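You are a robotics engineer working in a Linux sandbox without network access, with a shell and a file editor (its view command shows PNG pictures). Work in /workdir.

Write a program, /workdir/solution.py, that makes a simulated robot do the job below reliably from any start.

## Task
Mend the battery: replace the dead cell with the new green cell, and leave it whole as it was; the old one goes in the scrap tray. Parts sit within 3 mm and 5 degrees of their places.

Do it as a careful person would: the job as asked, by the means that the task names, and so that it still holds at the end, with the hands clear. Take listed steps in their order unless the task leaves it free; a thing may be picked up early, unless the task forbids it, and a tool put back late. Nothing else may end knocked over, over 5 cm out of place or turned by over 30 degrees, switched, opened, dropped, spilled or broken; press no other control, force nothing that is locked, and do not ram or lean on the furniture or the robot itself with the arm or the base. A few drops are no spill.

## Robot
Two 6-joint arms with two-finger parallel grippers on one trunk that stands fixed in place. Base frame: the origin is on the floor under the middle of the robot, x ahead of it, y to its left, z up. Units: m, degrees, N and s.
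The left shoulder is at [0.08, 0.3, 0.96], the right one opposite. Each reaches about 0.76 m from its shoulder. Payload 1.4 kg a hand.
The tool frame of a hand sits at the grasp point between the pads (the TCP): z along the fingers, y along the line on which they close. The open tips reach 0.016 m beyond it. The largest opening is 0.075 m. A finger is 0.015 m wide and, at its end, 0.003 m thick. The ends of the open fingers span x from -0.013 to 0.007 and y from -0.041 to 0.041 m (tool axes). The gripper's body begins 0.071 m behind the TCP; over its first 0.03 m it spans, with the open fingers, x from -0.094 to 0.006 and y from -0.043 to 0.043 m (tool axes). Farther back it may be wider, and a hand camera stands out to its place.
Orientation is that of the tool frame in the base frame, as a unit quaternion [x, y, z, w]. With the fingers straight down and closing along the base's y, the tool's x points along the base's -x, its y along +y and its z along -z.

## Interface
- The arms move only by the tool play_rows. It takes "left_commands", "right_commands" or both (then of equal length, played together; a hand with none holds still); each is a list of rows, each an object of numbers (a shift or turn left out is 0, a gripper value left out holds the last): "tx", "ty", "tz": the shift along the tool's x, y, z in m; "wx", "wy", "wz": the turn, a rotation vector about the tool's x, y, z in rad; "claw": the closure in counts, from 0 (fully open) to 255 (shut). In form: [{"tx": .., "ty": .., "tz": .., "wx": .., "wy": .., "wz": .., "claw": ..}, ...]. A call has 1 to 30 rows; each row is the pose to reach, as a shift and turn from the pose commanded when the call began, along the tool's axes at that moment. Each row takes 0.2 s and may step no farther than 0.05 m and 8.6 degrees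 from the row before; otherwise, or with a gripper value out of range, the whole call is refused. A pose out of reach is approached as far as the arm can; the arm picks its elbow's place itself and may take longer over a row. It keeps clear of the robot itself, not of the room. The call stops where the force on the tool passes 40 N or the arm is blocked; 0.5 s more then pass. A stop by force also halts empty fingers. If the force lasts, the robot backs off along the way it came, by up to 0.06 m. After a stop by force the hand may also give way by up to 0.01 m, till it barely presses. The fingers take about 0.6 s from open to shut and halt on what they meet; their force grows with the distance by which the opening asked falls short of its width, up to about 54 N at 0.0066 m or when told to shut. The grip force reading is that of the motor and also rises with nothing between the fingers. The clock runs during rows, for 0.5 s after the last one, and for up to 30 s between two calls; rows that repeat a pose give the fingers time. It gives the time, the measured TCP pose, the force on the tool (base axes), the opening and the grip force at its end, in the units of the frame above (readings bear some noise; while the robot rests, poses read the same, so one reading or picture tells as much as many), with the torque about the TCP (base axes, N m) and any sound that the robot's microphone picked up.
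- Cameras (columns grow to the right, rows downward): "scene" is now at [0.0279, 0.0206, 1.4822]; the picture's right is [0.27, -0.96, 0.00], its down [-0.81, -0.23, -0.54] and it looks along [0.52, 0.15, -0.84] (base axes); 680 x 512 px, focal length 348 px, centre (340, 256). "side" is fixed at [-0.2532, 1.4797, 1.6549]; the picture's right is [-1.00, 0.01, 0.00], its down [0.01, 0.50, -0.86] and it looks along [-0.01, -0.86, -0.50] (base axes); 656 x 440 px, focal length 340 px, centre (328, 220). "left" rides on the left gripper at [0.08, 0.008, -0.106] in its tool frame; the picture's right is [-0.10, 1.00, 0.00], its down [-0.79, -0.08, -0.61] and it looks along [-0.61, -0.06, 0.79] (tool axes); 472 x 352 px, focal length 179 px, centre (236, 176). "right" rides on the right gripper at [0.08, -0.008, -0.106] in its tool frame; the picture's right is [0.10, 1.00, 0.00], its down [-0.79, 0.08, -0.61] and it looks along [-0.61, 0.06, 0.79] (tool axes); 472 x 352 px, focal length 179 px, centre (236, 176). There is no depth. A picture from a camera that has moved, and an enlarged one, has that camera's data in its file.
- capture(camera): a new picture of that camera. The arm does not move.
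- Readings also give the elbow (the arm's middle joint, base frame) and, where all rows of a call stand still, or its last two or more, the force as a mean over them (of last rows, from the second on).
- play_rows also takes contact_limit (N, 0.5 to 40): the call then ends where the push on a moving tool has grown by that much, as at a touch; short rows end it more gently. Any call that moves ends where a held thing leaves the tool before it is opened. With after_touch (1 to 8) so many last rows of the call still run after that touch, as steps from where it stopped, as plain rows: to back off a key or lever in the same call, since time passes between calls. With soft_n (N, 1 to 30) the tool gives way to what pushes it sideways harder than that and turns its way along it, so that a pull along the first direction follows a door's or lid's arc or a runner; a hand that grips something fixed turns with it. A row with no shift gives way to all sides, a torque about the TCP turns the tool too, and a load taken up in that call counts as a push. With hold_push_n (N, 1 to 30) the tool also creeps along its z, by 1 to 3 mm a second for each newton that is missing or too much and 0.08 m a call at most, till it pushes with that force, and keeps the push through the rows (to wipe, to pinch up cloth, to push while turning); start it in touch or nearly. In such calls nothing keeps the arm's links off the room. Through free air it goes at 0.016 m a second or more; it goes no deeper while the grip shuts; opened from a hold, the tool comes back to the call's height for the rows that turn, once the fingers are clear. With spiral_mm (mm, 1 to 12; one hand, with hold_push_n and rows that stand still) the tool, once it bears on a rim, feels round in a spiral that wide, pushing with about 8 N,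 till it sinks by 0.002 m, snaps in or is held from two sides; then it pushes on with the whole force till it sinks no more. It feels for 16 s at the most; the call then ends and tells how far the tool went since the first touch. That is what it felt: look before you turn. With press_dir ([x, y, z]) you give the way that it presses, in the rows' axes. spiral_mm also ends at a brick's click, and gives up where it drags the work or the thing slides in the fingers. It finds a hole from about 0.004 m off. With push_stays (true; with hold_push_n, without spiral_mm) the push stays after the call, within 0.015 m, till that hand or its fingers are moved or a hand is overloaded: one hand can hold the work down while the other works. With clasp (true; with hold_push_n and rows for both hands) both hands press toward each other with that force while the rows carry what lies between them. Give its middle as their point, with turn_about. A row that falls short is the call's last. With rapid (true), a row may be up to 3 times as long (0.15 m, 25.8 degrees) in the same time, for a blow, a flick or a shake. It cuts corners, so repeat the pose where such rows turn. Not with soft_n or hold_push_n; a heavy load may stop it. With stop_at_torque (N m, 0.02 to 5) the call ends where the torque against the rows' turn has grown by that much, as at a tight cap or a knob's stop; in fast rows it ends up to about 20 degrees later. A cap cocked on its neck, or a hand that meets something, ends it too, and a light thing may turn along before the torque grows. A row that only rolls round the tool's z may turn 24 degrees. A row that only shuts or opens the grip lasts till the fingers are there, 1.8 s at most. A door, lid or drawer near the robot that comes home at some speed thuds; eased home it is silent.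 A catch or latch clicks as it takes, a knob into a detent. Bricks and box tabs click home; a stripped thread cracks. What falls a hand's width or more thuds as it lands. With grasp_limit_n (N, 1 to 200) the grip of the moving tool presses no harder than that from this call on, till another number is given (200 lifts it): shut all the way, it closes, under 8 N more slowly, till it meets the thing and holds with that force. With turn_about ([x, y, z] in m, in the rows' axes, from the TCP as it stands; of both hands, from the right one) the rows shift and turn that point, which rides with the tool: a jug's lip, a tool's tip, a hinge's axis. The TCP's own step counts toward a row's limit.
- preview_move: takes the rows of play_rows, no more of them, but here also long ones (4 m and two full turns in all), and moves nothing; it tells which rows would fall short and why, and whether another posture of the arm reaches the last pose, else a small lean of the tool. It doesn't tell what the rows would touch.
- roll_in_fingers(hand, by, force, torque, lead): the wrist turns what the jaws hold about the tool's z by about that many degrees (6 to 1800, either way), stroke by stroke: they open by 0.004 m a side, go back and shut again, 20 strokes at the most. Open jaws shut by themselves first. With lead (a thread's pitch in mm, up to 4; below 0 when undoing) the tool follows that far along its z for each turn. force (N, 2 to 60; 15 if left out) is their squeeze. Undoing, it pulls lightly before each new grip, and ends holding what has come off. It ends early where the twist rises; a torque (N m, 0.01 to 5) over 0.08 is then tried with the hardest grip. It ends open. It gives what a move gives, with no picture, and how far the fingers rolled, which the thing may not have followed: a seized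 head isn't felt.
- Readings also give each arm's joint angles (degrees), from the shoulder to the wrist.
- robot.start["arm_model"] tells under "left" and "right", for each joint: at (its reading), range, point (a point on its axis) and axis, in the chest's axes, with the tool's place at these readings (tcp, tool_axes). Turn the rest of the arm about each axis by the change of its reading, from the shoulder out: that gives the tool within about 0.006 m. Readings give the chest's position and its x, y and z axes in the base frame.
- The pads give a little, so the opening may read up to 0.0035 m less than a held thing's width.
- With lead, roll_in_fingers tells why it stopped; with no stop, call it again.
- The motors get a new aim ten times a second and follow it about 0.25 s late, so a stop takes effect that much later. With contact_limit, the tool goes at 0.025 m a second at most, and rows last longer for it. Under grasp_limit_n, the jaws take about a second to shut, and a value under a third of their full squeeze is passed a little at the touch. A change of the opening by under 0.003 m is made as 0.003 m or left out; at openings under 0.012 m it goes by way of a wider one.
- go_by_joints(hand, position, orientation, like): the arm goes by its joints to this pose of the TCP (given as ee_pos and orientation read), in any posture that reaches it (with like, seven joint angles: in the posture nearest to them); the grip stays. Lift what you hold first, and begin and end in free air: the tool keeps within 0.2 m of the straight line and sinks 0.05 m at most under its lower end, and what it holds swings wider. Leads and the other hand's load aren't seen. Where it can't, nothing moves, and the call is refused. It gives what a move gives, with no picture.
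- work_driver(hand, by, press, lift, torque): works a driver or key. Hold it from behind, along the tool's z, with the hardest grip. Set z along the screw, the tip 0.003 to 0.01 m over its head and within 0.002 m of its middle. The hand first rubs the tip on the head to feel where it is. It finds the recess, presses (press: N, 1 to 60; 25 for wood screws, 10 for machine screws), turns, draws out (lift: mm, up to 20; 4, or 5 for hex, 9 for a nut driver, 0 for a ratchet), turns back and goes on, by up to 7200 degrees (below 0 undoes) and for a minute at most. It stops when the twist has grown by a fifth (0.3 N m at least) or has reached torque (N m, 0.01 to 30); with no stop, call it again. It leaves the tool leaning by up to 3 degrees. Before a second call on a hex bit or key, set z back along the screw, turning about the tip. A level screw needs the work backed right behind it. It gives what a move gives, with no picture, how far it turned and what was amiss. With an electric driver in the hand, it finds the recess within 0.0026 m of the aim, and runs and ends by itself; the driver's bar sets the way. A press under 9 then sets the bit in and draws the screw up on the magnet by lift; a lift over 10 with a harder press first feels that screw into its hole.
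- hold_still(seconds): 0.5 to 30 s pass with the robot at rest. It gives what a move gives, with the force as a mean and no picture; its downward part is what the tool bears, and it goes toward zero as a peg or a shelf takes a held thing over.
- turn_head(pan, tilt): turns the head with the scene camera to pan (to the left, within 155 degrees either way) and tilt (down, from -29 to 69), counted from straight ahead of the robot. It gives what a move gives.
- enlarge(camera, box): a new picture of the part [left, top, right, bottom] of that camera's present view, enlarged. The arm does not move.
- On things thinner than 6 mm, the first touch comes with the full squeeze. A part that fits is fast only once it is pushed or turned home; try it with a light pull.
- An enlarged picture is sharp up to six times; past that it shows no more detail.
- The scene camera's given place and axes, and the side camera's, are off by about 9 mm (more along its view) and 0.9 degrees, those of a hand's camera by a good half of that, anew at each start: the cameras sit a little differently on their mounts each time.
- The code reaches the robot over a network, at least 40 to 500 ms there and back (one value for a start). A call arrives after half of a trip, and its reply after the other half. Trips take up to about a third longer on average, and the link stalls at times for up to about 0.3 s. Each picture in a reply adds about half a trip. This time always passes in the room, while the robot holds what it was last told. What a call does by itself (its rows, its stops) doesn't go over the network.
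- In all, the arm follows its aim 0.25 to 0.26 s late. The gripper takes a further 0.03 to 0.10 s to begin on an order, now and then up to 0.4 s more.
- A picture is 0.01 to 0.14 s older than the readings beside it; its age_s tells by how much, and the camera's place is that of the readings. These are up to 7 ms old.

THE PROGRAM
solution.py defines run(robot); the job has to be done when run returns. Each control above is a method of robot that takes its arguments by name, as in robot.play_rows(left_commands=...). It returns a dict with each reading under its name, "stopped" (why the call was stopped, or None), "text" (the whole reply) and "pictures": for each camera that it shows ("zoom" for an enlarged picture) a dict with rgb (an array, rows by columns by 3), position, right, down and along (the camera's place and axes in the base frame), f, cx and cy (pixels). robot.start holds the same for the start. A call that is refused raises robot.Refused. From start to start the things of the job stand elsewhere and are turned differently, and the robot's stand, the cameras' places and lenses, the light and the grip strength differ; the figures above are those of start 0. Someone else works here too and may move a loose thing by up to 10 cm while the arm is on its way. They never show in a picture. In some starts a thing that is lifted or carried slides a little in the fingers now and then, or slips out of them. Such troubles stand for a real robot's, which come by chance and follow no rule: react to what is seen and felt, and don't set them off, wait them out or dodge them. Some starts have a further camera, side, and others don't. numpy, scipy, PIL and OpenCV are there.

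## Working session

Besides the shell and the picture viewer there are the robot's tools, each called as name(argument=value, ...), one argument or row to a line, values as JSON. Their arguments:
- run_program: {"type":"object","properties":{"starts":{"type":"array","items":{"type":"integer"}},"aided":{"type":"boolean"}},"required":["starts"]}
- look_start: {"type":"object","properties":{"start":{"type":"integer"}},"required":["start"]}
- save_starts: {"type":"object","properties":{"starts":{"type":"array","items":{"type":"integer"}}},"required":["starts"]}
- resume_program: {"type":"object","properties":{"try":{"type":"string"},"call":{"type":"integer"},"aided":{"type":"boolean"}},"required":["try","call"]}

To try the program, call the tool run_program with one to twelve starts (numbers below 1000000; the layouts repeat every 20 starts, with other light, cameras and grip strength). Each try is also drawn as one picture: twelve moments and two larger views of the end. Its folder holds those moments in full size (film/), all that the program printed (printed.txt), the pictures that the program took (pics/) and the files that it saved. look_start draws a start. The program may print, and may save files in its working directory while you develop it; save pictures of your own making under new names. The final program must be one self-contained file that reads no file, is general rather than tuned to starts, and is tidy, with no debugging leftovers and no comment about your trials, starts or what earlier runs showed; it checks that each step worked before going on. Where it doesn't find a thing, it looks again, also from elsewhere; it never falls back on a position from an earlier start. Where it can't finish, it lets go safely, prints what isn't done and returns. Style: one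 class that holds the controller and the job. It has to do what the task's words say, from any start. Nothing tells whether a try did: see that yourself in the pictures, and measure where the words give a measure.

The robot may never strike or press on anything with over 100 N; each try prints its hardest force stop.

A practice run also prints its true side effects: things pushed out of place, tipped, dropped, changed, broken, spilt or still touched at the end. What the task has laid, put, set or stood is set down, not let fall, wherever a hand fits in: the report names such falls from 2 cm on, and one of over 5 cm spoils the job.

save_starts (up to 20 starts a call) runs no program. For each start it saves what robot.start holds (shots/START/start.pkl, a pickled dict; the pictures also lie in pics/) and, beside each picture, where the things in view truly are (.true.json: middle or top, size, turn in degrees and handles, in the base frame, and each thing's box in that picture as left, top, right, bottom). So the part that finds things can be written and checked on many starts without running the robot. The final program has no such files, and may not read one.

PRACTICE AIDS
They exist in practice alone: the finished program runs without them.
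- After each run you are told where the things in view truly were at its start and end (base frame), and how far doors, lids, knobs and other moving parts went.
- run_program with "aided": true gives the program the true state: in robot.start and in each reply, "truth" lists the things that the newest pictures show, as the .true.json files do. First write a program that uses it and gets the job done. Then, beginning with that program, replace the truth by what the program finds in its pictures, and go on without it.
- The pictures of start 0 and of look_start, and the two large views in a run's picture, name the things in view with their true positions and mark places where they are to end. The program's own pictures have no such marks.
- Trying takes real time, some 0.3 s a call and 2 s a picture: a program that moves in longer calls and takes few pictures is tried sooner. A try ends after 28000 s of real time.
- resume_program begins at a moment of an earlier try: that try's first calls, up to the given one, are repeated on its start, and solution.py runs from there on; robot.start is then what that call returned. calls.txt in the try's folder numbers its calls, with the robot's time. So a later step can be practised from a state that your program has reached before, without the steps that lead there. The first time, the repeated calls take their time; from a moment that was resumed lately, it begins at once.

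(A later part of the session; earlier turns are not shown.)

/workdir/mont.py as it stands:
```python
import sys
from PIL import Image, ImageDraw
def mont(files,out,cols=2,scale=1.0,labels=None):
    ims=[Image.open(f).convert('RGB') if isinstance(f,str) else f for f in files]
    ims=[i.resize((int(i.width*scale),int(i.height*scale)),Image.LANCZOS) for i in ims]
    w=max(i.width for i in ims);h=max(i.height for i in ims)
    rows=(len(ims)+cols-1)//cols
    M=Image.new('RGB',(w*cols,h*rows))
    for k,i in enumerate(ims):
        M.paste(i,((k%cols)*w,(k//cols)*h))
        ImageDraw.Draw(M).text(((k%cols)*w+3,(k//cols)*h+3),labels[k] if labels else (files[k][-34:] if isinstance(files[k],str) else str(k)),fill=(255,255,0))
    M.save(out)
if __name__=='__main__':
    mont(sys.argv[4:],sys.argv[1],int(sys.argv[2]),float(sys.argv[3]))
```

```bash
        self.play(arm, [dict(zip(("tx", "ty", "tz", "wx", "wy", "wz"), row.tolist()))
                        for row in np.c_[shares * shift @ arm.R, turn_of(arm.R.T @ axes)]])
        if count > 30:
            self.move(arm, p, R, step)

    def settle(self, arm, p, R, within, step=0.025):
        """Moves till the readings say that the tool is there, in spite of the joints' friction."""
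        for _ in range(4):
            self.move(arm, p, R, step)
            error = np.linalg.norm(np.r_[arm.tool.p - p, 0.06 * turn_of(R.T @ arm.tool.R)])
            if error < within:
                return
        if error > within + 0.004:
            raise RuntimeError(f"the {arm.hand} hand does not get to its place")

    def travel(self, arm, p, R):
        """Takes the tool and its load to a pose: up, across and down, no higher than what lies between calls for."""
        cloud, load, start = hand_cloud(arm.width), self.load_of(arm), arm.tool.p
        for part in self.parts_of(load) if load else []:
            cloud = np.vstack([cloud, (part.p + cloud_of(part.solids, 0.015) @ part.R.T - start) @ arm.tool.R])
        shares = np.linspace(0, 1, 40)[:, None]
        swing = self.angles_for(arm, p, R)[0] - arm.joints.angles
        axes = forward(arm.chain, arm.joints.angles + arm.joints.errors + shares * swing)[1]
        maps, ways = self.maps([])[1:2], []
        for level in np.arange(min(start[2], p[2], 0.97), 0.975, 0.008):
            a, b = np.maximum(start, [-9, -9, level]), np.maximum(p, [-9, -9, level])
            ways.append((min(headroom(maps, cloud, a + shares * (b - a), axes).min(), 0.016), -level, a, b))
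        _, _, a, b = max(ways, key=lambda way: way[:2])
        if a[2] > start[2] + 0.003:
            self.move(arm, a)
        if b[2] > p[2] + 0.003:
            self.move(arm, b, R)
        self.move(arm, p, R)

    def rise(self, arm, by, step=0.01):
        self.move(arm, arm.tool.p + by * UP, step=step)

    def carry(self, thing, p, R, how, **options):
        """Takes a held thing to a pose in one of the ways above."""
        axes = R @ thing.axes.T
        how(self.holder_of(thing), p - axes @ thing.at, axes, **options)

    def grip(self, arm, opening):
        self.play(arm, [{"claw": claw_for(opening)}] * 2)

    def push_down(self, arm, force, **options):
        self.play(arm, [{}] * 8, hold_push_n=force, press_dir=(-UP @ arm.R).tolist(), **options)

    def parked(self, arm):
        return np.linalg.norm(arm.tool.p - PARKS[arm.hand][0]) < 0.04

    def park(self, *arms):
        for arm in arms:
            if not self.parked(arm):
                self.travel(arm, *PARKS[arm.hand])

    # ------------------------------------------------------------ handling

    def clasp(self, thing, grasp):
        """Shuts the fingers on a thing, after two looks at it on the way down."""
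        arm, whole = grasp.arm, self.whole_of(thing)

        def pose(above):
            return thing.p + thing.R @ grasp.at + above * UP, thing.R @ grasp.axes

        self.grip(arm, grasp.opening)
        self.travel(arm, *pose(0.06))
        if not arm.aligned:
            self.align_eye(arm, whole)
        self.look([whole], arm)
        self.settle(arm, *pose(0.022), 0.003)
        self.look([whole], arm)
        self.settle(arm, *pose(0), 0.0018, step=0.008)
        arm.grasp = grasp
        self.grip(arm, 0)
        if not -0.005 < arm.width - grasp.breadth < 0.004:
            raise RuntimeError(f"the fingers did not close on the {thing.name}")

    def take_hold(self, thing, grasp):
        """From now on the thing goes with the hand, squared up between its fingers."""
        tool = grasp.arm.tool
        R = tool.R @ grasp.axes.T
        p = tool.p - R @ grasp.at
        self.put(thing, tool, p + R @ ((thing.p - p) @ R * [1, 0, 1]), R, HELD)

    def pick_up(self, thing, grasp):
        self.park(*[arm for arm in self.arms if arm is not grasp.arm])
        self.clasp(thing, grasp)
        self.take_hold(thing, grasp)
        self.rise(grasp.arm, 0.022, step=0.003)
        self.look([thing], grasp.arm)

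    def let_go(self, arm):
        """Opens the fingers, and draws them up clear of what they held."""
        self.grip(arm, arm.grasp.opening)
        arm.grasp = None
        self.rise(arm, 0.055)

    def set_down(self, thing, p, R):
        """Carries a held thing to a pose on the bench or in the tray, lets go of it there and looks at it."""
        arm = self.holder_of(thing)
        self.carry(thing, p + 0.02 * UP, R, self.travel)
        self.carry(thing, p + 0.008 * UP, R, self.move, step=0.006)
        self.carry(thing, p - 0.003 * UP, R, self.move, step=0.004)
        if thing.p[2] > p[2] + 0.002:
            self.carry(thing, p - 0.003 * UP, R, self.move, step=0.004)
        self.lay(thing, thing.p, yaw_of(thing.R))
        self.let_go(arm)
        self.look([thing], arm)

    def fetch(self, thing, goals):
        """Gets a thing into a hand that can take it to one of the goals, and returns that goal."""
        for _ in range(3):
            grasp, p, R, direct = self.plan(thing, goals)
            if not self.holder_of(thing):
                self.pick_up(thing, grasp)
            if direct:
                return p, R
            self.set_down(thing, p, R)
        raise RuntimeError(f"the {thing.name} does not come to lie the right way")

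    def set_aside(self, thing):
        self.set_down(thing, *self.fetch(thing, self.spots_for(thing, 0.02)))
E
cat > src/e_job.py <<'E'

    # ------------------------------------------------------------ the steps of the job

    def survey(self):
        """Finds the things, sets the left hand's camera right and maps the bench."""
        self.park(*self.arms)
        if not self.shell.known:
            self.find(self.shell)
        self.chart(self.shoot("scene"))
        if not self.left.aligned:
            way = unit((self.shell.p - self.left.chain.points[0]) * [1, 1, 0])
            self.travel(self.left, self.shell.p - 0.06 * way + 0.13 * UP, poise(np.degrees(np.arctan2(way[1], way[0])), 10))
            self.align_eye(self.left, self.shell)
            self.chart(self.look([self.shell], self.left)[1])
        for thing in (self.tray, self.new_cell):
            if not thing.known:
                self.find(thing)
        self.park(*self.arms)
        self.chart(self.shoot("left"))
        self.chart(self.shoot("scene", bench_grid(MAP.mean((0, 1)), 0.3, 0.3, TABLE_Z).reshape(-1, 3)))
        self.home = SimpleNamespace(p=self.shell.p[None], R=self.shell.R[None], cost=np.zeros(1))

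    def work_spots(self):
        spots = self.spots_for(self.shell, 0.012, yaw_of(self.shell.R) + np.arange(-70, 71, 10), 3)
        spots.cost = spots.cost + self.work_cost(spots.p, spots.R)
        best = np.argsort(spots.cost)[:60]
        return SimpleNamespace(p=spots.p[best], R=spots.R[best], cost=spots.cost[best])

    def bring_battery(self):
        """Moves the battery to where both hands can work on it, unless it lies well enough."""
        spots = self.work_spots()
        here = np.inf if self.holder_of(self.shell) else self.work_cost(self.shell.p[None], self.shell.R[None])[0]
        if here < spots.cost.min(initial=np.inf) + 3:
            return
        self.set_down(self.shell, *self.fetch(self.shell, spots))

    def pull_off(self, part):
        """Pulls a part out of its catches with the left hand, while the right one holds the shell down."""
        press, grasp = self.press_grasp(), self.grasp_on(part, self.left, *part.pull)

        def press_pose(above):
            return self.shell.p + self.shell.R @ press.at + above * UP, self.shell.R @ press.axes

        self.park(self.left)
        self.grip(self.right, 0.04)
        self.travel(self.right, *press_pose(0.07))
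        if not self.right.aligned:
            self.align_eye(self.right, self.shell)
        self.look([self.shell], self.right)
        self.grip(self.right, 0)
        self.clasp(part, grasp)
        self.settle(self.right, *press_pose(0.006), 0.0025)
        self.push_down(self.right, 22, push_stays=True)
        self.sounds, start = "", self.left.tool.p
        self.take_hold(part, grasp)
        for _ in range(2):
            if "pop" not in self.sounds:
                self.rise(self.left, 0.015, step=0.002)
        part.fast = "pop" not in self.sounds
        if part.fast:
            self.move(self.left, start, step=0.003)
            self.put(part, self.shell, *self.seat_of(part), SEATED)
            raise RuntimeError(f"the {part.name} did not come off")
        self.rise(self.right, 0.04)
        self.park(self.right)
        self.rise(self.left, 0.03)
        self.look([part, self.shell], self.left)

    def take_off(self, part):
        """Takes the cover or the strip off the battery and lays it aside."""
        if part.fast:
            self.bring_battery()
            self.pull_off(part)
        if part.parent:
            self.set_aside(part)

    def scrap_dead_cell(self):
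        if not self.dead_cell:
            self.park(*self.arms)
            self.sort_cells(self.look([self.shell]))
        cell = self.dead_cell
        if not self.in_tray(cell):
            p, R = self.fetch(cell, self.spots_in_tray(cell))
            arm = self.holder_of(cell)
            spot, axes = (p - self.tray.p) @ self.tray.R, self.tray.R.T @ R
            self.carry(cell, p + 0.04 * UP, R, self.travel)
            self.look([cell, self.tray], arm)
            self.set_down(cell, self.tray.p + self.tray.R @ spot, self.tray.R @ axes)
        if not self.in_tray(cell):
            raise RuntimeError("the dead cell is not in the tray")

    def seat(self, part):
        """Brings a held part in line over its seat and lowers it in. Tells whether it went home."""
        arm = self.holder_of(part)
        for _ in range(6):
            self.carry(part, *self.seat_of(part, part.hover), self.move, step=0.008)
            self.look([part, self.shell], arm)
            off = self.off_seat(part)
            if np.abs(off[:, :2]).max() < 0.001 and np.ptp(off[:, 2]) < 0.003:
                break
        self.sounds = ""
        for above in np.arange(part.hover - 0.004, -0.0055, -0.004):
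            self.carry(part, *self.seat_of(part, above), self.move, step=0.002)
        for force in (20, 30) if part.pull else ():
            if "snap" not in self.sounds:
                self.push_down(arm, force)
        if part.pull:
            return "snap" in self.sounds
        self.look([part, self.shell], arm)
        return np.abs(self.off_seat(part)).max() < 0.0025

    def put_in(self, part):
        """Puts a part into its seat; the strip and the cover have to snap home."""
        if part.parent is not self.shell or not part.fast:
            p, R = self.seat_of(part)
            self.fetch(part, SimpleNamespace(p=p[None], R=R[None], cost=np.zeros(1), within=[self.shell]))
            arm = self.holder_of(part)
            self.carry(part, *self.seat_of(part, 0.04), self.travel)
            self.look([part, self.shell], arm)
            if not any(self.seat(part) for _ in range(3)):
                raise RuntimeError(f"the {part.name} does not go home")
            self.put(part, self.shell, *self.seat_of(part), LOOSE)
            part.fast = True
            self.let_go(arm)
            self.look([part, self.shell], arm)
        if not part.pull and np.abs(self.off_seat(part)).max() > 0.0025:
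            part.fast = False
            raise RuntimeError(f"the {part.name} does not sit in its place")

    def put_battery_back(self):
        away = np.linalg.norm(self.shell.p - self.home.p[0]) > 0.02 or np.linalg.norm(turn_of(self.shell.R.T @ self.home.R[0])) > 0.15
        if away or self.holder_of(self.shell):
            self.set_down(self.shell, *self.fetch(self.shell, self.home))

    def finish(self):
        """Takes the hands clear and looks the work over."""
        self.park(*self.arms)
        self.look([self.shell, self.cover])
        self.look([self.tray, self.dead_cell])
        self.scrap_dead_cell()
        self.park(*self.arms)

    def recover(self):
        """After a step that failed: frees the hands of what they did not lift, and finds what has gone astray."""
        for arm in self.arms[::-1]:
            load = self.load_of(arm)
            if load:
                self.grip(arm, 0)
            elif arm.grasp:
                self.let_go(arm)
            elif arm.tool.p[2] < TABLE_Z + 0.07:
                self.rise(arm, 0.05)
        for thing in self.things:
            if thing.parent is None and thing.seen and not thing.known:
                self.find(thing)
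        for thing in self.things:
            if self.holder_of(thing) and not thing.known:
                thing.known = True
                self.set_aside(thing)

    def persist(self, step):
        """Tries a step a few times, putting things right in between, and tells whether it worked."""
        for attempt in range(7):
            try:
                if attempt:
                    self.recover()
                step()
                return True
            except (RuntimeError, self.robot.Refused) as trouble:
                print(f"Trouble: {trouble}")
        return False

    def mend(self):
        steps = [("finding the things", self.survey),
                 ("taking the cover off", lambda: self.take_off(self.cover)),
                 ("taking the clamp strip off", lambda: self.take_off(self.strip)),
                 ("putting the dead cell in the scrap tray", self.scrap_dead_cell),
                 ("putting the new cell in", lambda: self.put_in(self.new_cell)),
                 ("fitting the clamp strip", lambda: self.put_in(self.strip)),
                 ("fitting the cover", lambda: self.put_in(self.cover)),
                 ("putting the battery back in its place", self.put_battery_back),
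                 ("the last check", self.finish)]
        for number, (_, step) in enumerate(steps):
            if not self.persist(step):
                print("Not done: " + "; ".join(name for name, _ in steps[number:]))
                return
        print("The battery is mended, and the dead cell is in the scrap tray.")
E
cat > dbg2.py <<'E'

import pickle,time
class Dbg(BatteryMender):
    def __init__(s,robot):
        s.nfit=0; s.truth={}; s.ncall=0; s.quiet=False
        super().__init__(robot)
    def note(s,r):
        s.ncall+=1
        for t in r.get('truth') or []:
            if 'centre' in t: s.truth[t['name']]=t
        if r.get('stopped') or r.get('heard'): s.say('   !!',r.get('stopped'),r.get('heard'))
        return super().note(r)
    def say(s,*a):
        with open('log.txt','a') as f: print(f'[{s.ncall} {s.reading["t"]}]',*a,file=f)
    def fit(s,views,things,reach,guess=None):
        e=super().fit(views,things,reach,guess); s.nfit+=1
        for i,v in enumerate(views): draw(v,e).save(f'fit{s.nfit:03d}_{i}.jpg',quality=85)
        def d(t):
            own=[x for x in e if x.body in s.parts_of(t)]
            if not own: return t.name+':none'
            g=np.concatenate([x.good for x in own]); a=np.concatenate([x.across for x in own])
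            return f'{t.name}:{s.score(t,e):.2f}({g.sum()}/{len(g)},{g[a].sum()}/{a.sum()})'
        s.say(f'  fit{s.nfit} r{reach*1000:.0f}',' '.join(d(t) for t in things))
        return e
    def state(s):
        s.say('   state',[(t.name,mm(t.p).tolist(),round(float(yaw_of(t.R)),1)) for t in s.things if t.known and t.parent is not s.shell])
    def dump(s,name):
        r=s.robot; s.robot=None; pickle.dump(vars(s),open(name,'wb')); s.robot=r
    def plan(s,thing,goals):
        t0=time.process_time(); g,p,R,d=super().plan(thing,goals)
        s.say('plan',thing.name,g.arm.hand,'lean',round(float(np.degrees(np.arcsin(g.axes[0,2])))),'flip' if g.axes[1,1]<0 else '','->',mm(p),round(float(yaw_of(R))),'tilt',round(float(np.degrees(np.arcsin(R[2,0])))),d,f'{time.process_time()-t0:.1f}s')
        return g,p,R,d
    def look(s,things,arm=None):
        v=super().look(things,arm)
        for t in things:
            if s.holder_of(t): s.say('     in hand',t.name,mm(-t.at@t.axes-s.holder_of(t).grasp.at),rv(s.holder_of(t).grasp.axes@t.axes))
            if t is not s.shell and s.shell in things and t is not s.tray: s.say('     off seat',t.name,mm(s.off_seat(t)).tolist())
        return v
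    def persist(s,step):
        ok=super().persist(step); s.say('== step done',ok); s.state(); return ok
    def recover(s):
        s.say('RECOVER'); super().recover(); s.state()
    def play(s,arm,rows,**o):
        try: super().play(arm,rows,**o)
        finally:
            r=s.reading; s.say('       play',arm.hand,len(rows),list(o),'p',mm(arm.tool.p),'F',r[arm.hand+'_force'],'w',arm.width)
for _n in ('survey','bring_battery','pull_off','clasp','set_down','seat','put_in','find','travel','sort_cells'):
    def _w(n):
        def f(s,*a,**k):
            if n!='travel': s.say(n,*[x.name for x in a if hasattr(x,'name')])
            try: return getattr(BatteryMender,n)(s,*a,**k)
            except RuntimeError as e:
                s.say('FAIL in',n,e); raise
        return f
    setattr(Dbg,_n,_w(_n))
E
cat > x2.py <<'E'
def run(robot):
    x=Dbg(robot); views=[]
    c=x.chart
    def chart(v):
        views.append((np.clip(v.rgb,0,255).astype(np.uint8),v.f,v.centre,v.size,v.camera.p,v.camera.R,[(t.p,t.R,t.solids) for t in x.known_things()])); c(v)
    x.chart=chart
    ok=x.persist(x.survey); del x.chart
    x.dump('state.pkl'); pickle.dump(views,open('views.pkl','wb'))
    print(ok,[(t.name,t.p.round(3).tolist(),round(float(yaw_of(t.R)))) for t in (x.shell,x.new_cell,x.tray)])
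E
./mk.sh x2.py && python -c "
import ast;ast.parse(open('/workdir/solution.py').read())" && python - <<'E'
from dv import *
print(len(hand_cloud(0.075)),len(cloud_of(cover_shape(),0.015)))
t=time.time(); hand_cloud(0.03); print(time.time()-t)
class Fake:
    Refused=ValueError
    def __init__(s,start): s.start=start
    def capture(s,camera): return s.start
    def enlarge(s,camera,box): return {**s.start,'pictures':{'zoom':s.start['pictures'][camera]}}
m=BatteryMender(Fake(pickle.load(open('shots/6/start.pkl','rb'))))
t=time.time(); print(m.search(m.shell,'scene',MAP.mean((0,1)),0.33),m.shell.p,yaw_of(m.shell.R),time.time()-t)
m.chart(m.shoot('scene')); print(time.time()-t)
s=m.work_spots(); print(s.p[:3],yaw_of(s.R[:3]),s.cost[:3],time.time()-t)
print(m.plan(m.shell,s)[1:],time.time()-t)
E
```

```text
251 199
0.004136085510253906
True [0.436905   0.26890439 0.74000021] -20.966759106141318 0.38779616355895996
0.6050302982330322
[[0.382 0.37  0.74 ]
 [0.382 0.358 0.74 ]
 [0.394 0.358 0.74 ]] [-80.96675911 -80.96675911 -80.96675911] [5.53577679 5.55798441 5.58822204] 0.7182979583740234
(array([0.382, 0.358, 0.74 ]), array([[ 0.15700746,  0.98759742,  0.        ],
       [-0.98759742,  0.15700746,  0.        ],
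       [ 0.        ,  0.        ,  1.        ]]), True) 0.9387593269348145
```

run_program(
  starts=[2,5,7,8,11,12,13,14,17,19],
)

```text
start 2: the program ran to its end; ended at 41 s after 32 calls; force stops 0; side effects: none; picture: runs/018_start2/film.png
truly, at the start (base frame, m): battery shell middle [0.485, 0.209, 0.755], turned -16.0 degrees; green cell middle [0.344, 0.119, 0.752], turned 145.0 degrees; black battery cover middle [0.471, 0.213, 0.766], turned -16.0 degrees; scrap tray top [0.407, 0.047, 0.744], turned 43.0 degrees; scrap tray middle [0.407, 0.047, 0.752], turned 43.0 degrees; red controller card middle [0.259, 0.396, 0.786], turned -45.0 degrees; cradle middle [0.296, 0.168, 0.747], turned -50.0 degrees; white dust filter middle [0.218, 0.437, 0.79], turned -45.0 degrees; blue bumper middle [0.177, 0.298, 0.747], turned -45.0 degrees; red bumper middle [0.144, 0.331, 0.747], turned -45.0 degrees; fan rack middle [0.218, 0.437, 0.75], turned -45.0 degrees; case fan middle [0.18, 0.475, 0.781], turned -45.0 degrees; yellow bumper middle [0.112, 0.363, 0.747], turned -45.0 degrees; green bumper middle [0.079, 0.396, 0.747], turned -45.0 degrees
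truly, at the end (base frame, m): battery shell middle [0.485, 0.209, 0.755], turned -16.0 degrees; green cell middle [0.344, 0.119, 0.752], turned 145.0 degrees; black battery cover middle [0.471, 0.213, 0.766], turned -16.0 degrees; scrap tray top [0.407, 0.047, 0.744], turned 43.0 degrees; red controller card middle [0.259, 0.396, 0.786], turned -45.0 degrees; white dust filter middle [0.218, 0.437, 0.79], turned -45.0 degrees; case fan middle [0.18, 0.475, 0.781], turned -45.0 degrees; fan rack middle [0.218, 0.437, 0.75], turned -45.0 degrees; yellow bumper middle [0.112, 0.363, 0.747], turned -45.0 degrees; blue bumper middle [0.177, 0.298, 0.747], turned -45.0 degrees; green bumper middle [0.079, 0.396, 0.747], turned -45.0 degrees; drive store base middle [0.03, 0.596, 0.814], turned -45.0 degrees; top bar middle [0.108, 0.674, 0.753], turned -45.0 degrees; scrap tray middle [0.407, 0.047, 0.752], turned 43.0 degrees; cradle middle [0.296, 0.168, 0.747], turned -50.0 degrees; leaflet middle [0.245, 0.811, 0.873], turned -45.0 degrees
True [('battery', [0.471, 0.211, 0.74], -16), ('new cell', [0.348, 0.116, 0.75], 145), ('scrap tray', [0.41, 0.044, 0.74], 43)]

start 5: the program ran to its end; ended at 26 s after 26 calls; force stops 0; side effects: none; picture: runs/018_start5/film.png
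truly, at the start (base frame, m): battery shell middle [0.492, 0.226, 0.755], turned -51.0 degrees; green cell middle [0.34, 0.167, 0.753], turned -140.0 degrees; black battery cover middle [0.483, 0.237, 0.766], turned -51.0 degrees; scrap tray top [0.647, 0.059, 0.744], turned -165.0 degrees; red controller card middle [0.365, 0.361, 0.786], turned -45.0 degrees; white dust filter middle [0.324, 0.402, 0.79], turned -45.0 degrees; case fan middle [0.286, 0.44, 0.781], turned -45.0 degrees; blue bumper middle [0.283, 0.263, 0.747], turned -45.0 degrees; fan rack middle [0.324, 0.402, 0.75], turned -45.0 degrees; red bumper middle [0.25, 0.296, 0.747], turned -45.0 degrees; yellow bumper middle [0.218, 0.328, 0.747], turned -45.0 degrees; green bumper middle [0.185, 0.361, 0.747], turned -45.0 degrees; cradle middle [0.385, 0.188, 0.747], turned -57.0 degrees; drive store base middle [0.136, 0.561, 0.814], turned -45.0 degrees; leaflet middle [0.677, 0.331, 0.873], turned -46.0 degrees; top bar middle [0.214, 0.639, 0.753], turned -45.0 degrees
truly, at the end (base frame, m): battery shell middle [0.492, 0.226, 0.755], turned -51.0 degrees; green cell middle [0.34, 0.167, 0.753], turned -140.0 degrees; black battery cover middle [0.483, 0.237, 0.766], turned -51.0 degrees; scrap tray top [0.647, 0.059, 0.744], turned -165.0 degrees; case fan middle [0.286, 0.44, 0.781], turned -45.0 degrees; white dust filter middle [0.324, 0.402, 0.79], turned -45.0 degrees; green bumper middle [0.185, 0.361, 0.747], turned -45.0 degrees; red controller card middle [0.365, 0.361, 0.786], turned -45.0 degrees; yellow bumper middle [0.218, 0.328, 0.747], turned -45.0 degrees; fan rack middle [0.324, 0.402, 0.75], turned -45.0 degrees; drive store base middle [0.136, 0.561, 0.814], turned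 -45.0 degrees; red bumper middle [0.25, 0.296, 0.747], turned -45.0 degrees; blue bumper middle [0.283, 0.263, 0.747], turned -45.0 degrees; top bar middle [0.214, 0.639, 0.753], turned -45.0 degrees; green banded hard disk middle [0.029, 0.711, 0.796], turned -45.0 degrees; cradle middle [0.385, 0.188, 0.747], turned -57.0 degrees
True [('battery', [0.487, 0.236, 0.74], -51), ('new cell', [0.344, 0.166, 0.749], -140), ('scrap tray', [0.654, 0.058, 0.74], 15)]

start 7: the program ran to its end; ended at 22 s after 26 calls; force stops 0; side effects: none; picture: runs/018_start7/film.png
truly, at the start (base frame, m): battery shell middle [0.528, 0.181, 0.755], turned -56.0 degrees; green cell middle [0.49, 0.105, 0.749], turned -52.0 degrees; black battery cover middle [0.519, 0.193, 0.766], turned -56.0 degrees; scrap tray top [0.593, -0.107, 0.744], turned -45.0 degrees; red controller card middle [0.259, 0.396, 0.786], turned -45.0 degrees; cradle middle [0.299, 0.193, 0.747], turned -45.0 degrees; white dust filter middle [0.218, 0.437, 0.79], turned -45.0 degrees; blue bumper middle [0.177, 0.298, 0.747], turned -45.0 degrees; fan rack middle [0.218, 0.437, 0.75], turned -45.0 degrees; red bumper middle [0.144, 0.331, 0.747], turned -45.0 degrees; case fan middle [0.18, 0.475, 0.781], turned -45.0 degrees; yellow bumper middle [0.112, 0.363, 0.747], turned -45.0 degrees; leaflet middle [0.708, 0.28, 0.873], turned -41.0 degrees; green bumper middle [0.079, 0.396, 0.747], turned -45.0 degrees; scrap tray middle [0.593, -0.107, 0.752], turned -45.0 degrees
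truly, at the end (base frame, m): battery shell middle [0.528, 0.181, 0.755], turned -56.0 degrees; green cell middle [0.49, 0.105, 0.749], turned -52.0 degrees; black battery cover middle [0.519, 0.193, 0.766], turned -56.0 degrees; scrap tray top [0.593, -0.107, 0.744], turned -45.0 degrees; red controller card middle [0.259, 0.396, 0.786], turned -45.0 degrees; white dust filter middle [0.218, 0.437, 0.79], turned -45.0 degrees; case fan middle [0.18, 0.475, 0.781], turned -45.0 degrees; fan rack middle [0.218, 0.437, 0.75], turned -45.0 degrees; yellow bumper middle [0.112, 0.363, 0.747], turned -45.0 degrees; red bumper middle [0.144, 0.331, 0.747], turned -45.0 degrees; green bumper middle [0.079, 0.396, 0.747], turned -45.0 degrees; blue bumper middle [0.177, 0.298, 0.747], turned -45.0 degrees; drive store base middle [0.03, 0.596, 0.814], turned -45.0 degrees; top bar middle [0.108, 0.674, 0.753], turned -45.0 degrees; cradle middle [0.299, 0.193, 0.747], turned -45.0 degrees; leaflet middle [0.245, 0.811, 0.873], turned -45.0 degrees
True [('battery', [0.52, 0.194, 0.74], -55), ('new cell', [0.492, 0.106, 0.749], -49), ('scrap tray', [0.602, -0.106, 0.74], -44)]

start 8: the program ran to its end; ended at 209 s after 294 calls; force stops 0; side effects: none; picture: runs/018_start8/film.png
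truly, at the start (base frame, m): battery shell middle [0.579, 0.296, 0.755], turned -39.0 degrees; green cell middle [0.437, 0.161, 0.749], turned -140.0 degrees; black battery cover middle [0.568, 0.306, 0.766], turned -39.0 degrees; scrap tray top [0.633, 0.06, 0.744], turned -95.0 degrees; blue bumper middle [0.247, 0.369, 0.747], turned -45.0 degrees; cradle middle [0.37, 0.264, 0.747], turned -45.0 degrees; red bumper middle [0.215, 0.402, 0.747], turned -45.0 degrees; red controller card middle [0.33, 0.467, 0.786], turned -45.0 degrees; yellow bumper middle [0.182, 0.434, 0.747], turned -45.0 degrees; white dust filter middle [0.289, 0.508, 0.79], turned -45.0 degrees; green bumper middle [0.15, 0.467, 0.747], turned -45.0 degrees; fan rack middle [0.289, 0.508, 0.75], turned -45.0 degrees; case fan middle [0.25, 0.546, 0.781], turned -45.0 degrees; scrap tray middle [0.633, 0.06, 0.752], turned -95.0 degrees
truly, at the end (base frame, m): battery shell middle [0.579, 0.296, 0.755], turned -39.0 degrees; green cell middle [0.437, 0.161, 0.749], turned -140.0 degrees; black battery cover middle [0.568, 0.306, 0.766], turned -39.0 degrees; scrap tray top [0.633, 0.06, 0.744], turned -95.0 degrees; cradle middle [0.37, 0.264, 0.747], turned -45.0 degrees; blue bumper middle [0.247, 0.369, 0.747], turned -45.0 degrees; red bumper middle [0.215, 0.402, 0.747], turned -45.0 degrees; scrap tray middle [0.633, 0.06, 0.752], turned -95.0 degrees; red controller card middle [0.33, 0.467, 0.786], turned -45.0 degrees; yellow bumper middle [0.182, 0.434, 0.747], turned -45.0 degrees; white dust filter middle [0.289, 0.508, 0.79], turned -45.0 degrees; green bumper middle [0.15, 0.467, 0.747], turned -45.0 degrees
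Trouble: the scrap tray cannot be found
Trouble: the scrap tray cannot be found
Trouble: the scrap tray cannot be found
Trouble: the scrap tray cannot be found
Trouble: the scrap tray cannot be found
Trouble: the scrap tray cannot be found
Trouble: the scrap tray cannot be found
False [('battery', [0.573, 0.305, 0.74], -39), ('new cell', [0.0, 0.0, 0.0], 0), ('scrap tray', [0.0, 0.0, 0.0], 0)]

start 11: the program ran to its end; ended at 199 s after 293 calls; force stops 0; side effects: none; picture: runs/018_start11/film.png
truly, at the start (base frame, m): battery shell middle [0.577, 0.253, 0.755], turned -53.0 degrees; green cell middle [0.421, 0.158, 0.749], turned -71.0 degrees; black battery cover middle [0.568, 0.265, 0.766], turned -53.0 degrees; scrap tray top [0.55, 0.103, 0.744], turned 46.0 degrees; cradle middle [0.334, 0.299, 0.747], turned -45.0 degrees; blue bumper middle [0.212, 0.404, 0.747], turned -45.0 degrees; red controller card middle [0.294, 0.502, 0.786], turned -45.0 degrees; red bumper middle [0.18, 0.437, 0.747], turned -45.0 degrees; scrap tray middle [0.55, 0.103, 0.752], turned 46.0 degrees; white dust filter middle [0.253, 0.543, 0.79], turned -45.0 degrees; yellow bumper middle [0.147, 0.47, 0.747], turned -45.0 degrees; fan rack middle [0.253, 0.543, 0.75], turned -45.0 degrees; green bumper middle [0.115, 0.502, 0.747], turned -45.0 degrees; case fan middle [0.215, 0.581, 0.781], turned -45.0 degrees
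truly, at the end (base frame, m): battery shell middle [0.577, 0.253, 0.755], turned -53.0 degrees; green cell middle [0.421, 0.158, 0.749], turned -71.0 degrees; black battery cover middle [0.568, 0.265, 0.766], turned -53.0 degrees; scrap tray top [0.55, 0.103, 0.744], turned 46.0 degrees; cradle middle [0.334, 0.299, 0.747], turned -45.0 degrees; scrap tray middle [0.55, 0.103, 0.752], turned 46.0 degrees; blue bumper middle [0.212, 0.404, 0.747], turned -45.0 degrees; red bumper middle [0.18, 0.437, 0.747], turned -45.0 degrees; red controller card middle [0.294, 0.502, 0.786], turned -45.0 degrees; yellow bumper middle [0.147, 0.47, 0.747], turned -45.0 degrees
Trouble: the scrap tray cannot be found
Trouble: the scrap tray cannot be found
Trouble: the scrap tray cannot be found
Trouble: the scrap tray cannot be found
Trouble: the scrap tray cannot be found
Trouble: the scrap tray cannot be found
Trouble: the scrap tray cannot be found
False [('battery', [0.58, 0.265, 0.74], -53), ('new cell', [0.0, 0.0, 0.0], 0), ('scrap tray', [0.0, 0.0, 0.0], 0)]

start 12: the program ran to its end; ended at 235 s after 293 calls; force stops 0; side effects: none; picture: runs/018_start12/film.png
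truly, at the start (base frame, m): battery shell middle [0.463, 0.17, 0.755], turned -29.0 degrees; green cell middle [0.442, 0.027, 0.749], turned -130.0 degrees; black battery cover middle [0.45, 0.177, 0.766], turned -29.0 degrees; scrap tray top [0.593, -0.107, 0.744], turned -45.0 degrees; cradle middle [0.299, 0.193, 0.747], turned -45.0 degrees; red controller card middle [0.259, 0.396, 0.786], turned -45.0 degrees; blue bumper middle [0.177, 0.298, 0.747], turned -45.0 degrees; white dust filter middle [0.218, 0.437, 0.79], turned -45.0 degrees; red bumper middle [0.144, 0.331, 0.747], turned -45.0 degrees; leaflet middle [0.615, 0.333, 0.873], turned -40.0 degrees; fan rack middle [0.218, 0.437, 0.75], turned -45.0 degrees; scrap tray middle [0.593, -0.107, 0.752], turned -45.0 degrees; yellow bumper middle [0.112, 0.363, 0.747], turned -45.0 degrees; case fan middle [0.18, 0.475, 0.781], turned -45.0 degrees; green bumper middle [0.079, 0.396, 0.747], turned -45.0 degrees; black knurled nut middle [0.018, 0.441, 0.748], turned -45.0 degrees
truly, at the end (base frame, m): battery shell middle [0.463, 0.17, 0.755], turned -29.0 degrees; green cell middle [0.442, 0.027, 0.749], turned -130.0 degrees; black battery cover middle [0.45, 0.177, 0.766], turned -29.0 degrees; scrap tray top [0.593, -0.107, 0.744], turned -45.0 degrees; cradle middle [0.299, 0.193, 0.747], turned -45.0 degrees; blue bumper middle [0.177, 0.298, 0.747], turned -45.0 degrees; red controller card middle [0.259, 0.396, 0.786], turned -45.0 degrees; red bumper middle [0.144, 0.331, 0.747], turned -45.0 degrees; yellow bumper middle [0.112, 0.363, 0.747], turned -45.0 degrees; white dust filter middle [0.218, 0.437, 0.79], turned -45.0 degrees; leaflet middle [0.615, 0.333, 0.873], turned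 -40.0 degrees; scrap tray middle [0.593, -0.107, 0.752], turned -45.0 degrees; fan rack middle [0.218, 0.437, 0.75], turned -45.0 degrees; green bumper middle [0.079, 0.396, 0.747], turned -45.0 degrees; case fan middle [0.18, 0.475, 0.781], turned -45.0 degrees
Trouble: the scrap tray cannot be found
Trouble: the scrap tray cannot be found
Trouble: the scrap tray cannot be found
Trouble: the scrap tray cannot be found
Trouble: the scrap tray cannot be found
Trouble: the scrap tray cannot be found
Trouble: the scrap tray cannot be found
False [('battery', [0.441, 0.178, 0.74], -30), ('new cell', [0.0, 0.0, 0.0], 0), ('scrap tray', [0.0, 0.0, 0.0], 0)]

start 13: the program ran to its end; ended at 51 s after 52 calls; force stops 0; side effects: none; picture: runs/018_start13/film.png
truly, at the start (base frame, m): battery shell middle [0.543, 0.16, 0.755], turned -31.0 degrees; green cell middle [0.356, 0.156, 0.749], turned -17.0 degrees; black battery cover middle [0.53, 0.168, 0.766], turned -31.0 degrees; scrap tray top [0.435, 0.047, 0.744], turned -145.0 degrees; cradle middle [0.264, 0.228, 0.747], turned -45.0 degrees; scrap tray middle [0.435, 0.047, 0.752], turned -145.0 degrees; red controller card middle [0.224, 0.431, 0.786], turned -45.0 degrees; blue bumper middle [0.141, 0.334, 0.747], turned -45.0 degrees; white dust filter middle [0.182, 0.472, 0.79], turned -45.0 degrees; red bumper middle [0.109, 0.366, 0.747], turned -45.0 degrees; fan rack middle [0.182, 0.472, 0.75], turned -45.0 degrees; yellow bumper middle [0.076, 0.399, 0.747], turned -45.0 degrees; case fan middle [0.144, 0.511, 0.781], turned -45.0 degrees; green bumper middle [0.044, 0.431, 0.747], turned -45.0 degrees; leaflet middle [0.674, 0.385, 0.873], turned -28.0 degrees
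truly, at the end (base frame, m): battery shell middle [0.543, 0.16, 0.755], turned -31.0 degrees; green cell middle [0.356, 0.156, 0.749], turned -17.0 degrees; black battery cover middle [0.53, 0.168, 0.766], turned -31.0 degrees; scrap tray top [0.435, 0.047, 0.744], turned -145.0 degrees; red controller card middle [0.224, 0.431, 0.786], turned -45.0 degrees; white dust filter middle [0.182, 0.472, 0.79], turned -45.0 degrees; case fan middle [0.144, 0.511, 0.781], turned -45.0 degrees; fan rack middle [0.182, 0.472, 0.75], turned -45.0 degrees; red bumper middle [0.109, 0.366, 0.747], turned -45.0 degrees; blue bumper middle [0.141, 0.334, 0.747], turned -45.0 degrees; yellow bumper middle [0.076, 0.399, 0.747], turned -45.0 degrees; green bumper middle [0.044, 0.431, 0.747], turned -45.0 degrees; cradle middle [0.264, 0.228, 0.747], turned -45.0 degrees; drive store base middle [-0.005, 0.631, 0.814], turned -45.0 degrees; scrap tray middle [0.435, 0.047, 0.752], turned -145.0 degrees; top bar middle [0.073, 0.709, 0.753], turned -45.0 degrees
True [('battery', [0.534, 0.162, 0.74], -31), ('new cell', [0.36, 0.151, 0.749], -16), ('scrap tray', [0.439, 0.038, 0.74], 36)]

start 14: the program ran to its end; ended at 30 s after 35 calls; force stops 0; side effects: none; picture: runs/018_start14/film.png
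truly, at the start (base frame, m): battery shell middle [0.39, 0.313, 0.755], turned -32.0 degrees; green cell middle [0.202, 0.307, 0.749], turned -138.0 degrees; black battery cover middle [0.378, 0.321, 0.766], turned -32.0 degrees; scrap tray top [0.538, 0.153, 0.744], turned -133.0 degrees; red controller card middle [0.224, 0.431, 0.786], turned -45.0 degrees; white dust filter middle [0.182, 0.472, 0.79], turned -45.0 degrees; blue bumper middle [0.141, 0.334, 0.747], turned -45.0 degrees; red bumper middle [0.109, 0.366, 0.747], turned -45.0 degrees; fan rack middle [0.182, 0.472, 0.75], turned -45.0 degrees; cradle middle [0.264, 0.228, 0.747], turned -45.0 degrees; case fan middle [0.144, 0.511, 0.781], turned -45.0 degrees; yellow bumper middle [0.076, 0.399, 0.747], turned -45.0 degrees; green bumper middle [0.044, 0.431, 0.747], turned -45.0 degrees; black knurled nut middle [-0.018, 0.476, 0.748], turned -45.0 degrees; scrap tray middle [0.538, 0.153, 0.752], turned -133.0 degrees; drive store base middle [-0.005, 0.631, 0.814], turned -45.0 degrees
truly, at the end (base frame, m): battery shell middle [0.39, 0.313, 0.755], turned -32.0 degrees; green cell middle [0.202, 0.307, 0.749], turned -138.0 degrees; black battery cover middle [0.378, 0.321, 0.766], turned -32.0 degrees; scrap tray top [0.538, 0.153, 0.744], turned -133.0 degrees; red controller card middle [0.224, 0.431, 0.786], turned -45.0 degrees; white dust filter middle [0.182, 0.472, 0.79], turned -45.0 degrees; case fan middle [0.144, 0.511, 0.781], turned -45.0 degrees; fan rack middle [0.182, 0.472, 0.75], turned -45.0 degrees; red bumper middle [0.109, 0.366, 0.747], turned -45.0 degrees; yellow bumper middle [0.076, 0.399, 0.747], turned -45.0 degrees; green bumper middle [0.044, 0.431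, 0.747], turned -45.0 degrees; cradle middle [0.264, 0.228, 0.747], turned -45.0 degrees; black knurled nut middle [-0.018, 0.476, 0.748], turned -45.0 degrees; drive store base middle [-0.005, 0.631, 0.814], turned -45.0 degrees; top bar middle [0.073, 0.709, 0.753], turned -45.0 degrees; leaflet middle [0.21, 0.846, 0.873], turned -45.0 degrees
True [('battery', [0.381, 0.32, 0.74], -33), ('new cell', [0.206, 0.309, 0.749], -138), ('scrap tray', [0.541, 0.152, 0.74], 47)]

start 17: the program ran to its end; ended at 22 s after 26 calls; force stops 0; side effects: none; picture: runs/018_start17/film.png
truly, at the start (base frame, m): battery shell middle [0.564, 0.261, 0.755], turned -77.0 degrees; green cell middle [0.423, 0.409, 0.749], turned -110.0 degrees; black battery cover middle [0.56, 0.275, 0.766], turned -77.0 degrees; scrap tray top [0.628, -0.001, 0.744], turned -45.0 degrees; cradle middle [0.334, 0.299, 0.747], turned -45.0 degrees; blue bumper middle [0.212, 0.404, 0.747], turned -45.0 degrees; red bumper middle [0.18, 0.437, 0.747], turned -45.0 degrees; red controller card middle [0.294, 0.502, 0.786], turned -45.0 degrees; yellow bumper middle [0.147, 0.47, 0.747], turned -45.0 degrees; white dust filter middle [0.253, 0.543, 0.79], turned -45.0 degrees; green bumper middle [0.115, 0.502, 0.747], turned -45.0 degrees; fan rack middle [0.253, 0.543, 0.75], turned -45.0 degrees; case fan middle [0.215, 0.581, 0.781], turned -45.0 degrees; scrap tray middle [0.628, -0.001, 0.752], turned -45.0 degrees
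truly, at the end (base frame, m): battery shell middle [0.564, 0.261, 0.755], turned -77.0 degrees; green cell middle [0.423, 0.409, 0.749], turned -110.0 degrees; black battery cover middle [0.56, 0.275, 0.766], turned -77.0 degrees; scrap tray top [0.628, -0.001, 0.744], turned -45.0 degrees; red controller card middle [0.294, 0.502, 0.786], turned -45.0 degrees; white dust filter middle [0.253, 0.543, 0.79], turned -45.0 degrees; blue bumper middle [0.212, 0.404, 0.747], turned -45.0 degrees; red bumper middle [0.18, 0.437, 0.747], turned -45.0 degrees; yellow bumper middle [0.147, 0.47, 0.747], turned -45.0 degrees; case fan middle [0.215, 0.581, 0.781], turned -45.0 degrees; fan rack middle [0.253, 0.543, 0.75], turned -45.0 degrees; green bumper middle [0.115, 0.502, 0.747], turned -45.0 degrees; cradle middle [0.334, 0.299, 0.747], turned -45.0 degrees; drive store base middle [0.066, 0.702, 0.814], turned -45.0 degrees; top bar middle [0.144, 0.78, 0.753], turned -45.0 degrees
True [('battery', [0.568, 0.273, 0.74], -76), ('new cell', [0.429, 0.406, 0.749], -110), ('scrap tray', [0.64, -0.005, 0.74], -45)]

start 19: the program ran to its end; ended at 20 s after 25 calls; force stops 0; side effects: none; picture: runs/018_start19/film.png
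truly, at the start (base frame, m): battery shell middle [0.464, 0.268, 0.755], turned -40.0 degrees; green cell middle [0.317, 0.169, 0.749], turned 95.0 degrees; black battery cover middle [0.453, 0.278, 0.766], turned -40.0 degrees; scrap tray top [0.653, -0.01, 0.744], turned 134.0 degrees; red controller card middle [0.33, 0.396, 0.786], turned -45.0 degrees; white dust filter middle [0.289, 0.437, 0.79], turned -45.0 degrees; case fan middle [0.25, 0.475, 0.781], turned -45.0 degrees; fan rack middle [0.289, 0.437, 0.75], turned -45.0 degrees; blue bumper middle [0.247, 0.298, 0.747], turned -45.0 degrees; red bumper middle [0.215, 0.331, 0.747], turned -45.0 degrees; yellow bumper middle [0.182, 0.363, 0.747], turned -45.0 degrees; green bumper middle [0.15, 0.396, 0.747], turned -45.0 degrees; cradle middle [0.37, 0.193, 0.747], turned -45.0 degrees; drive store base middle [0.101, 0.596, 0.814], turned -45.0 degrees; top bar middle [0.179, 0.674, 0.753], turned -45.0 degrees; leaflet middle [0.74, 0.343, 0.873], turned -49.0 degrees
truly, at the end (base frame, m): battery shell middle [0.464, 0.268, 0.755], turned -40.0 degrees; green cell middle [0.317, 0.169, 0.749], turned 95.0 degrees; black battery cover middle [0.453, 0.278, 0.766], turned -40.0 degrees; scrap tray top [0.653, -0.01, 0.744], turned 134.0 degrees; case fan middle [0.25, 0.475, 0.781], turned -45.0 degrees; white dust filter middle [0.289, 0.437, 0.79], turned -45.0 degrees; red controller card middle [0.33, 0.396, 0.786], turned -45.0 degrees; green bumper middle [0.15, 0.396, 0.747], turned -45.0 degrees; yellow bumper middle [0.182, 0.363, 0.747], turned -45.0 degrees; fan rack middle [0.289, 0.437, 0.75], turned -45.0 degrees; red bumper middle [0.215, 0.331, 0.747], turned -45.0 degrees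; blue bumper middle [0.247, 0.298, 0.747], turned -45.0 degrees; drive store base middle [0.101, 0.596, 0.814], turned -45.0 degrees; top bar middle [0.179, 0.674, 0.753], turned -45.0 degrees; cradle middle [0.37, 0.193, 0.747], turned -45.0 degrees; leaflet middle [0.316, 0.811, 0.873], turned -45.0 degrees
True [('battery', [0.458, 0.281, 0.74], -39), ('new cell', [0.324, 0.17, 0.748], 96), ('scrap tray', [0.666, -0.005, 0.74], -45)]
```

```bash
cd /workdir && for s in 2 5 7 8 11 12 13 14 17 19; do echo "-- $s: $(grep -E 'fit[0-9]' runs/018_start$s/log.txt | head -11 | awk '{printf "%s ", $NF}')"; done; python mont.py v/a.png 3 0.7 runs/018_start8/fit005_0.jpg runs/018_start11/fit005_0.jpg runs/018_start12/fit005_0.jpg runs/018_start13/fit005_0.jpg runs/018_start2/fit005_0.jpg runs/018_start7/fit005_0.jpg
```

```text
-- 2: battery:0.65(183/278,35/54) battery:0.78(210/267,53/53) battery:0.95(97/100,19/22) battery:0.77(254/326,67/77) tray:0.67(83/122,21/50) tray:0.35(43/120,22/50) tray:0.04(5/120,2/56) tray:0.06(7/120,4/56) cell:0.55(51/91,27/37) cell:0.07(21/91,0/39) cell:0.65(91/138,41/57) 
-- 5: battery:0.98(288/292,67/69) battery:0.85(246/289,38/65) battery:0.91(86/92,15/16) battery:0.96(348/360,84/86) tray:0.71(88/122,33/44) tray:0.05(7/126,0/58) tray:0.03(4/124,1/52) tray:0.04(5/124,3/46) cell:0.55(62/110,22/43) cell:0.56(25/43,8/10) cell:0.08(16/86,0/34) 
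-- 7: battery:0.84(252/297,42/71) battery:0.98(300/305,81/83) battery:0.91(94/101,22/22) battery:0.96(368/381,104/106) tray:0.62(78/124,44/48) tray:0.22(29/124,6/54) tray:0.37(49/129,25/57) tray:0.07(9/134,6/48) cell:0.65(66/100,36/44) 
-- 8: battery:0.79(215/271,61/62) battery:0.65(181/278,36/63) battery:0.92(91/97,14/14) battery:0.87(306/348,75/76) tray:0.50(57/112,27/52) tray:0.49(56/112,26/52) tray:0.07(8/110,2/40) tray:0.11(12/112,5/42) tray:0.00(0/108,0/45) tray:0.00(0/115,0/51) tray:0.00(0/130,0/54) 
-- 11: battery:0.99(279/281,71/72) battery:0.85(233/272,35/59) battery:0.97(98/99,16/16) battery:0.97(338/345,80/81) tray:0.43(49/112,20/47) tray:0.09(20/110,1/50) tray:0.05(6/114,4/54) tray:0.04(5/112,3/42) tray:0.01(1/70,0/20) tray:0.02(2/80,1/38) tray:0.05(4/82,3/38) 
-- 12: battery:0.76(204/268,53/53) battery:0.65(181/278,35/53) battery:0.94(94/98,18/22) battery:0.72(239/330,74/76) tray:0.41(43/102,17/38) tray:0.22(23/100,5/46) tray:0.36(37/102,19/48) tray:0.09(9/100,6/46) tray:0.00(0/88,0/36) tray:0.00(0/73,0/12) tray:0.00(0/87,0/41) 
-- 13: battery:0.92(282/304,67/67) battery:0.78(246/314,44/66) battery:0.95(123/127,18/22) battery:0.93(371/398,84/88) tray:0.44(63/141,25/54) tray:0.26(38/145,28/65) tray:0.09(13/147,7/61) tray:0.31(21/66,6/25) tray:0.06(5/86,3/32) tray:0.12(14/63,0/23) tray:0.03(2/62,0/23) 
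-- 14: battery:0.86(270/311,60/85) battery:0.80(241/299,42/73) battery:0.86(95/109,22/22) battery:0.84(305/361,89/90) tray:0.43(58/132,23/50) tray:0.01(1/85,0/24) tray:0.03(3/92,1/34) tray:0.08(7/86,5/40) tray:0.34(30/85,16/38) tray:0.55(58/103,23/50) tray:0.07(8/120,2/50) 
-- 17: battery:0.96(266/275,58/61) battery:0.84(231/273,34/61) battery:0.84(79/92,18/19) battery:0.95(321/336,63/68) tray:0.60(66/108,37/45) tray:0.07(19/108,0/45) tray:0.36(41/112,21/47) tray:0.09(10/110,8/50) cell:0.77(65/82,21/29) 
-- 19: battery:0.96(262/270,64/67) battery:0.85(228/265,34/58) battery:0.91(107/115,23/23) battery:0.96(352/364,85/88) tray:0.57(55/94,31/39) tray:0.36(36/98,18/41) tray:0.09(9/96,7/44) tray:0.05(5/94,3/44) cell:0.57(52/90,34/51) 
```

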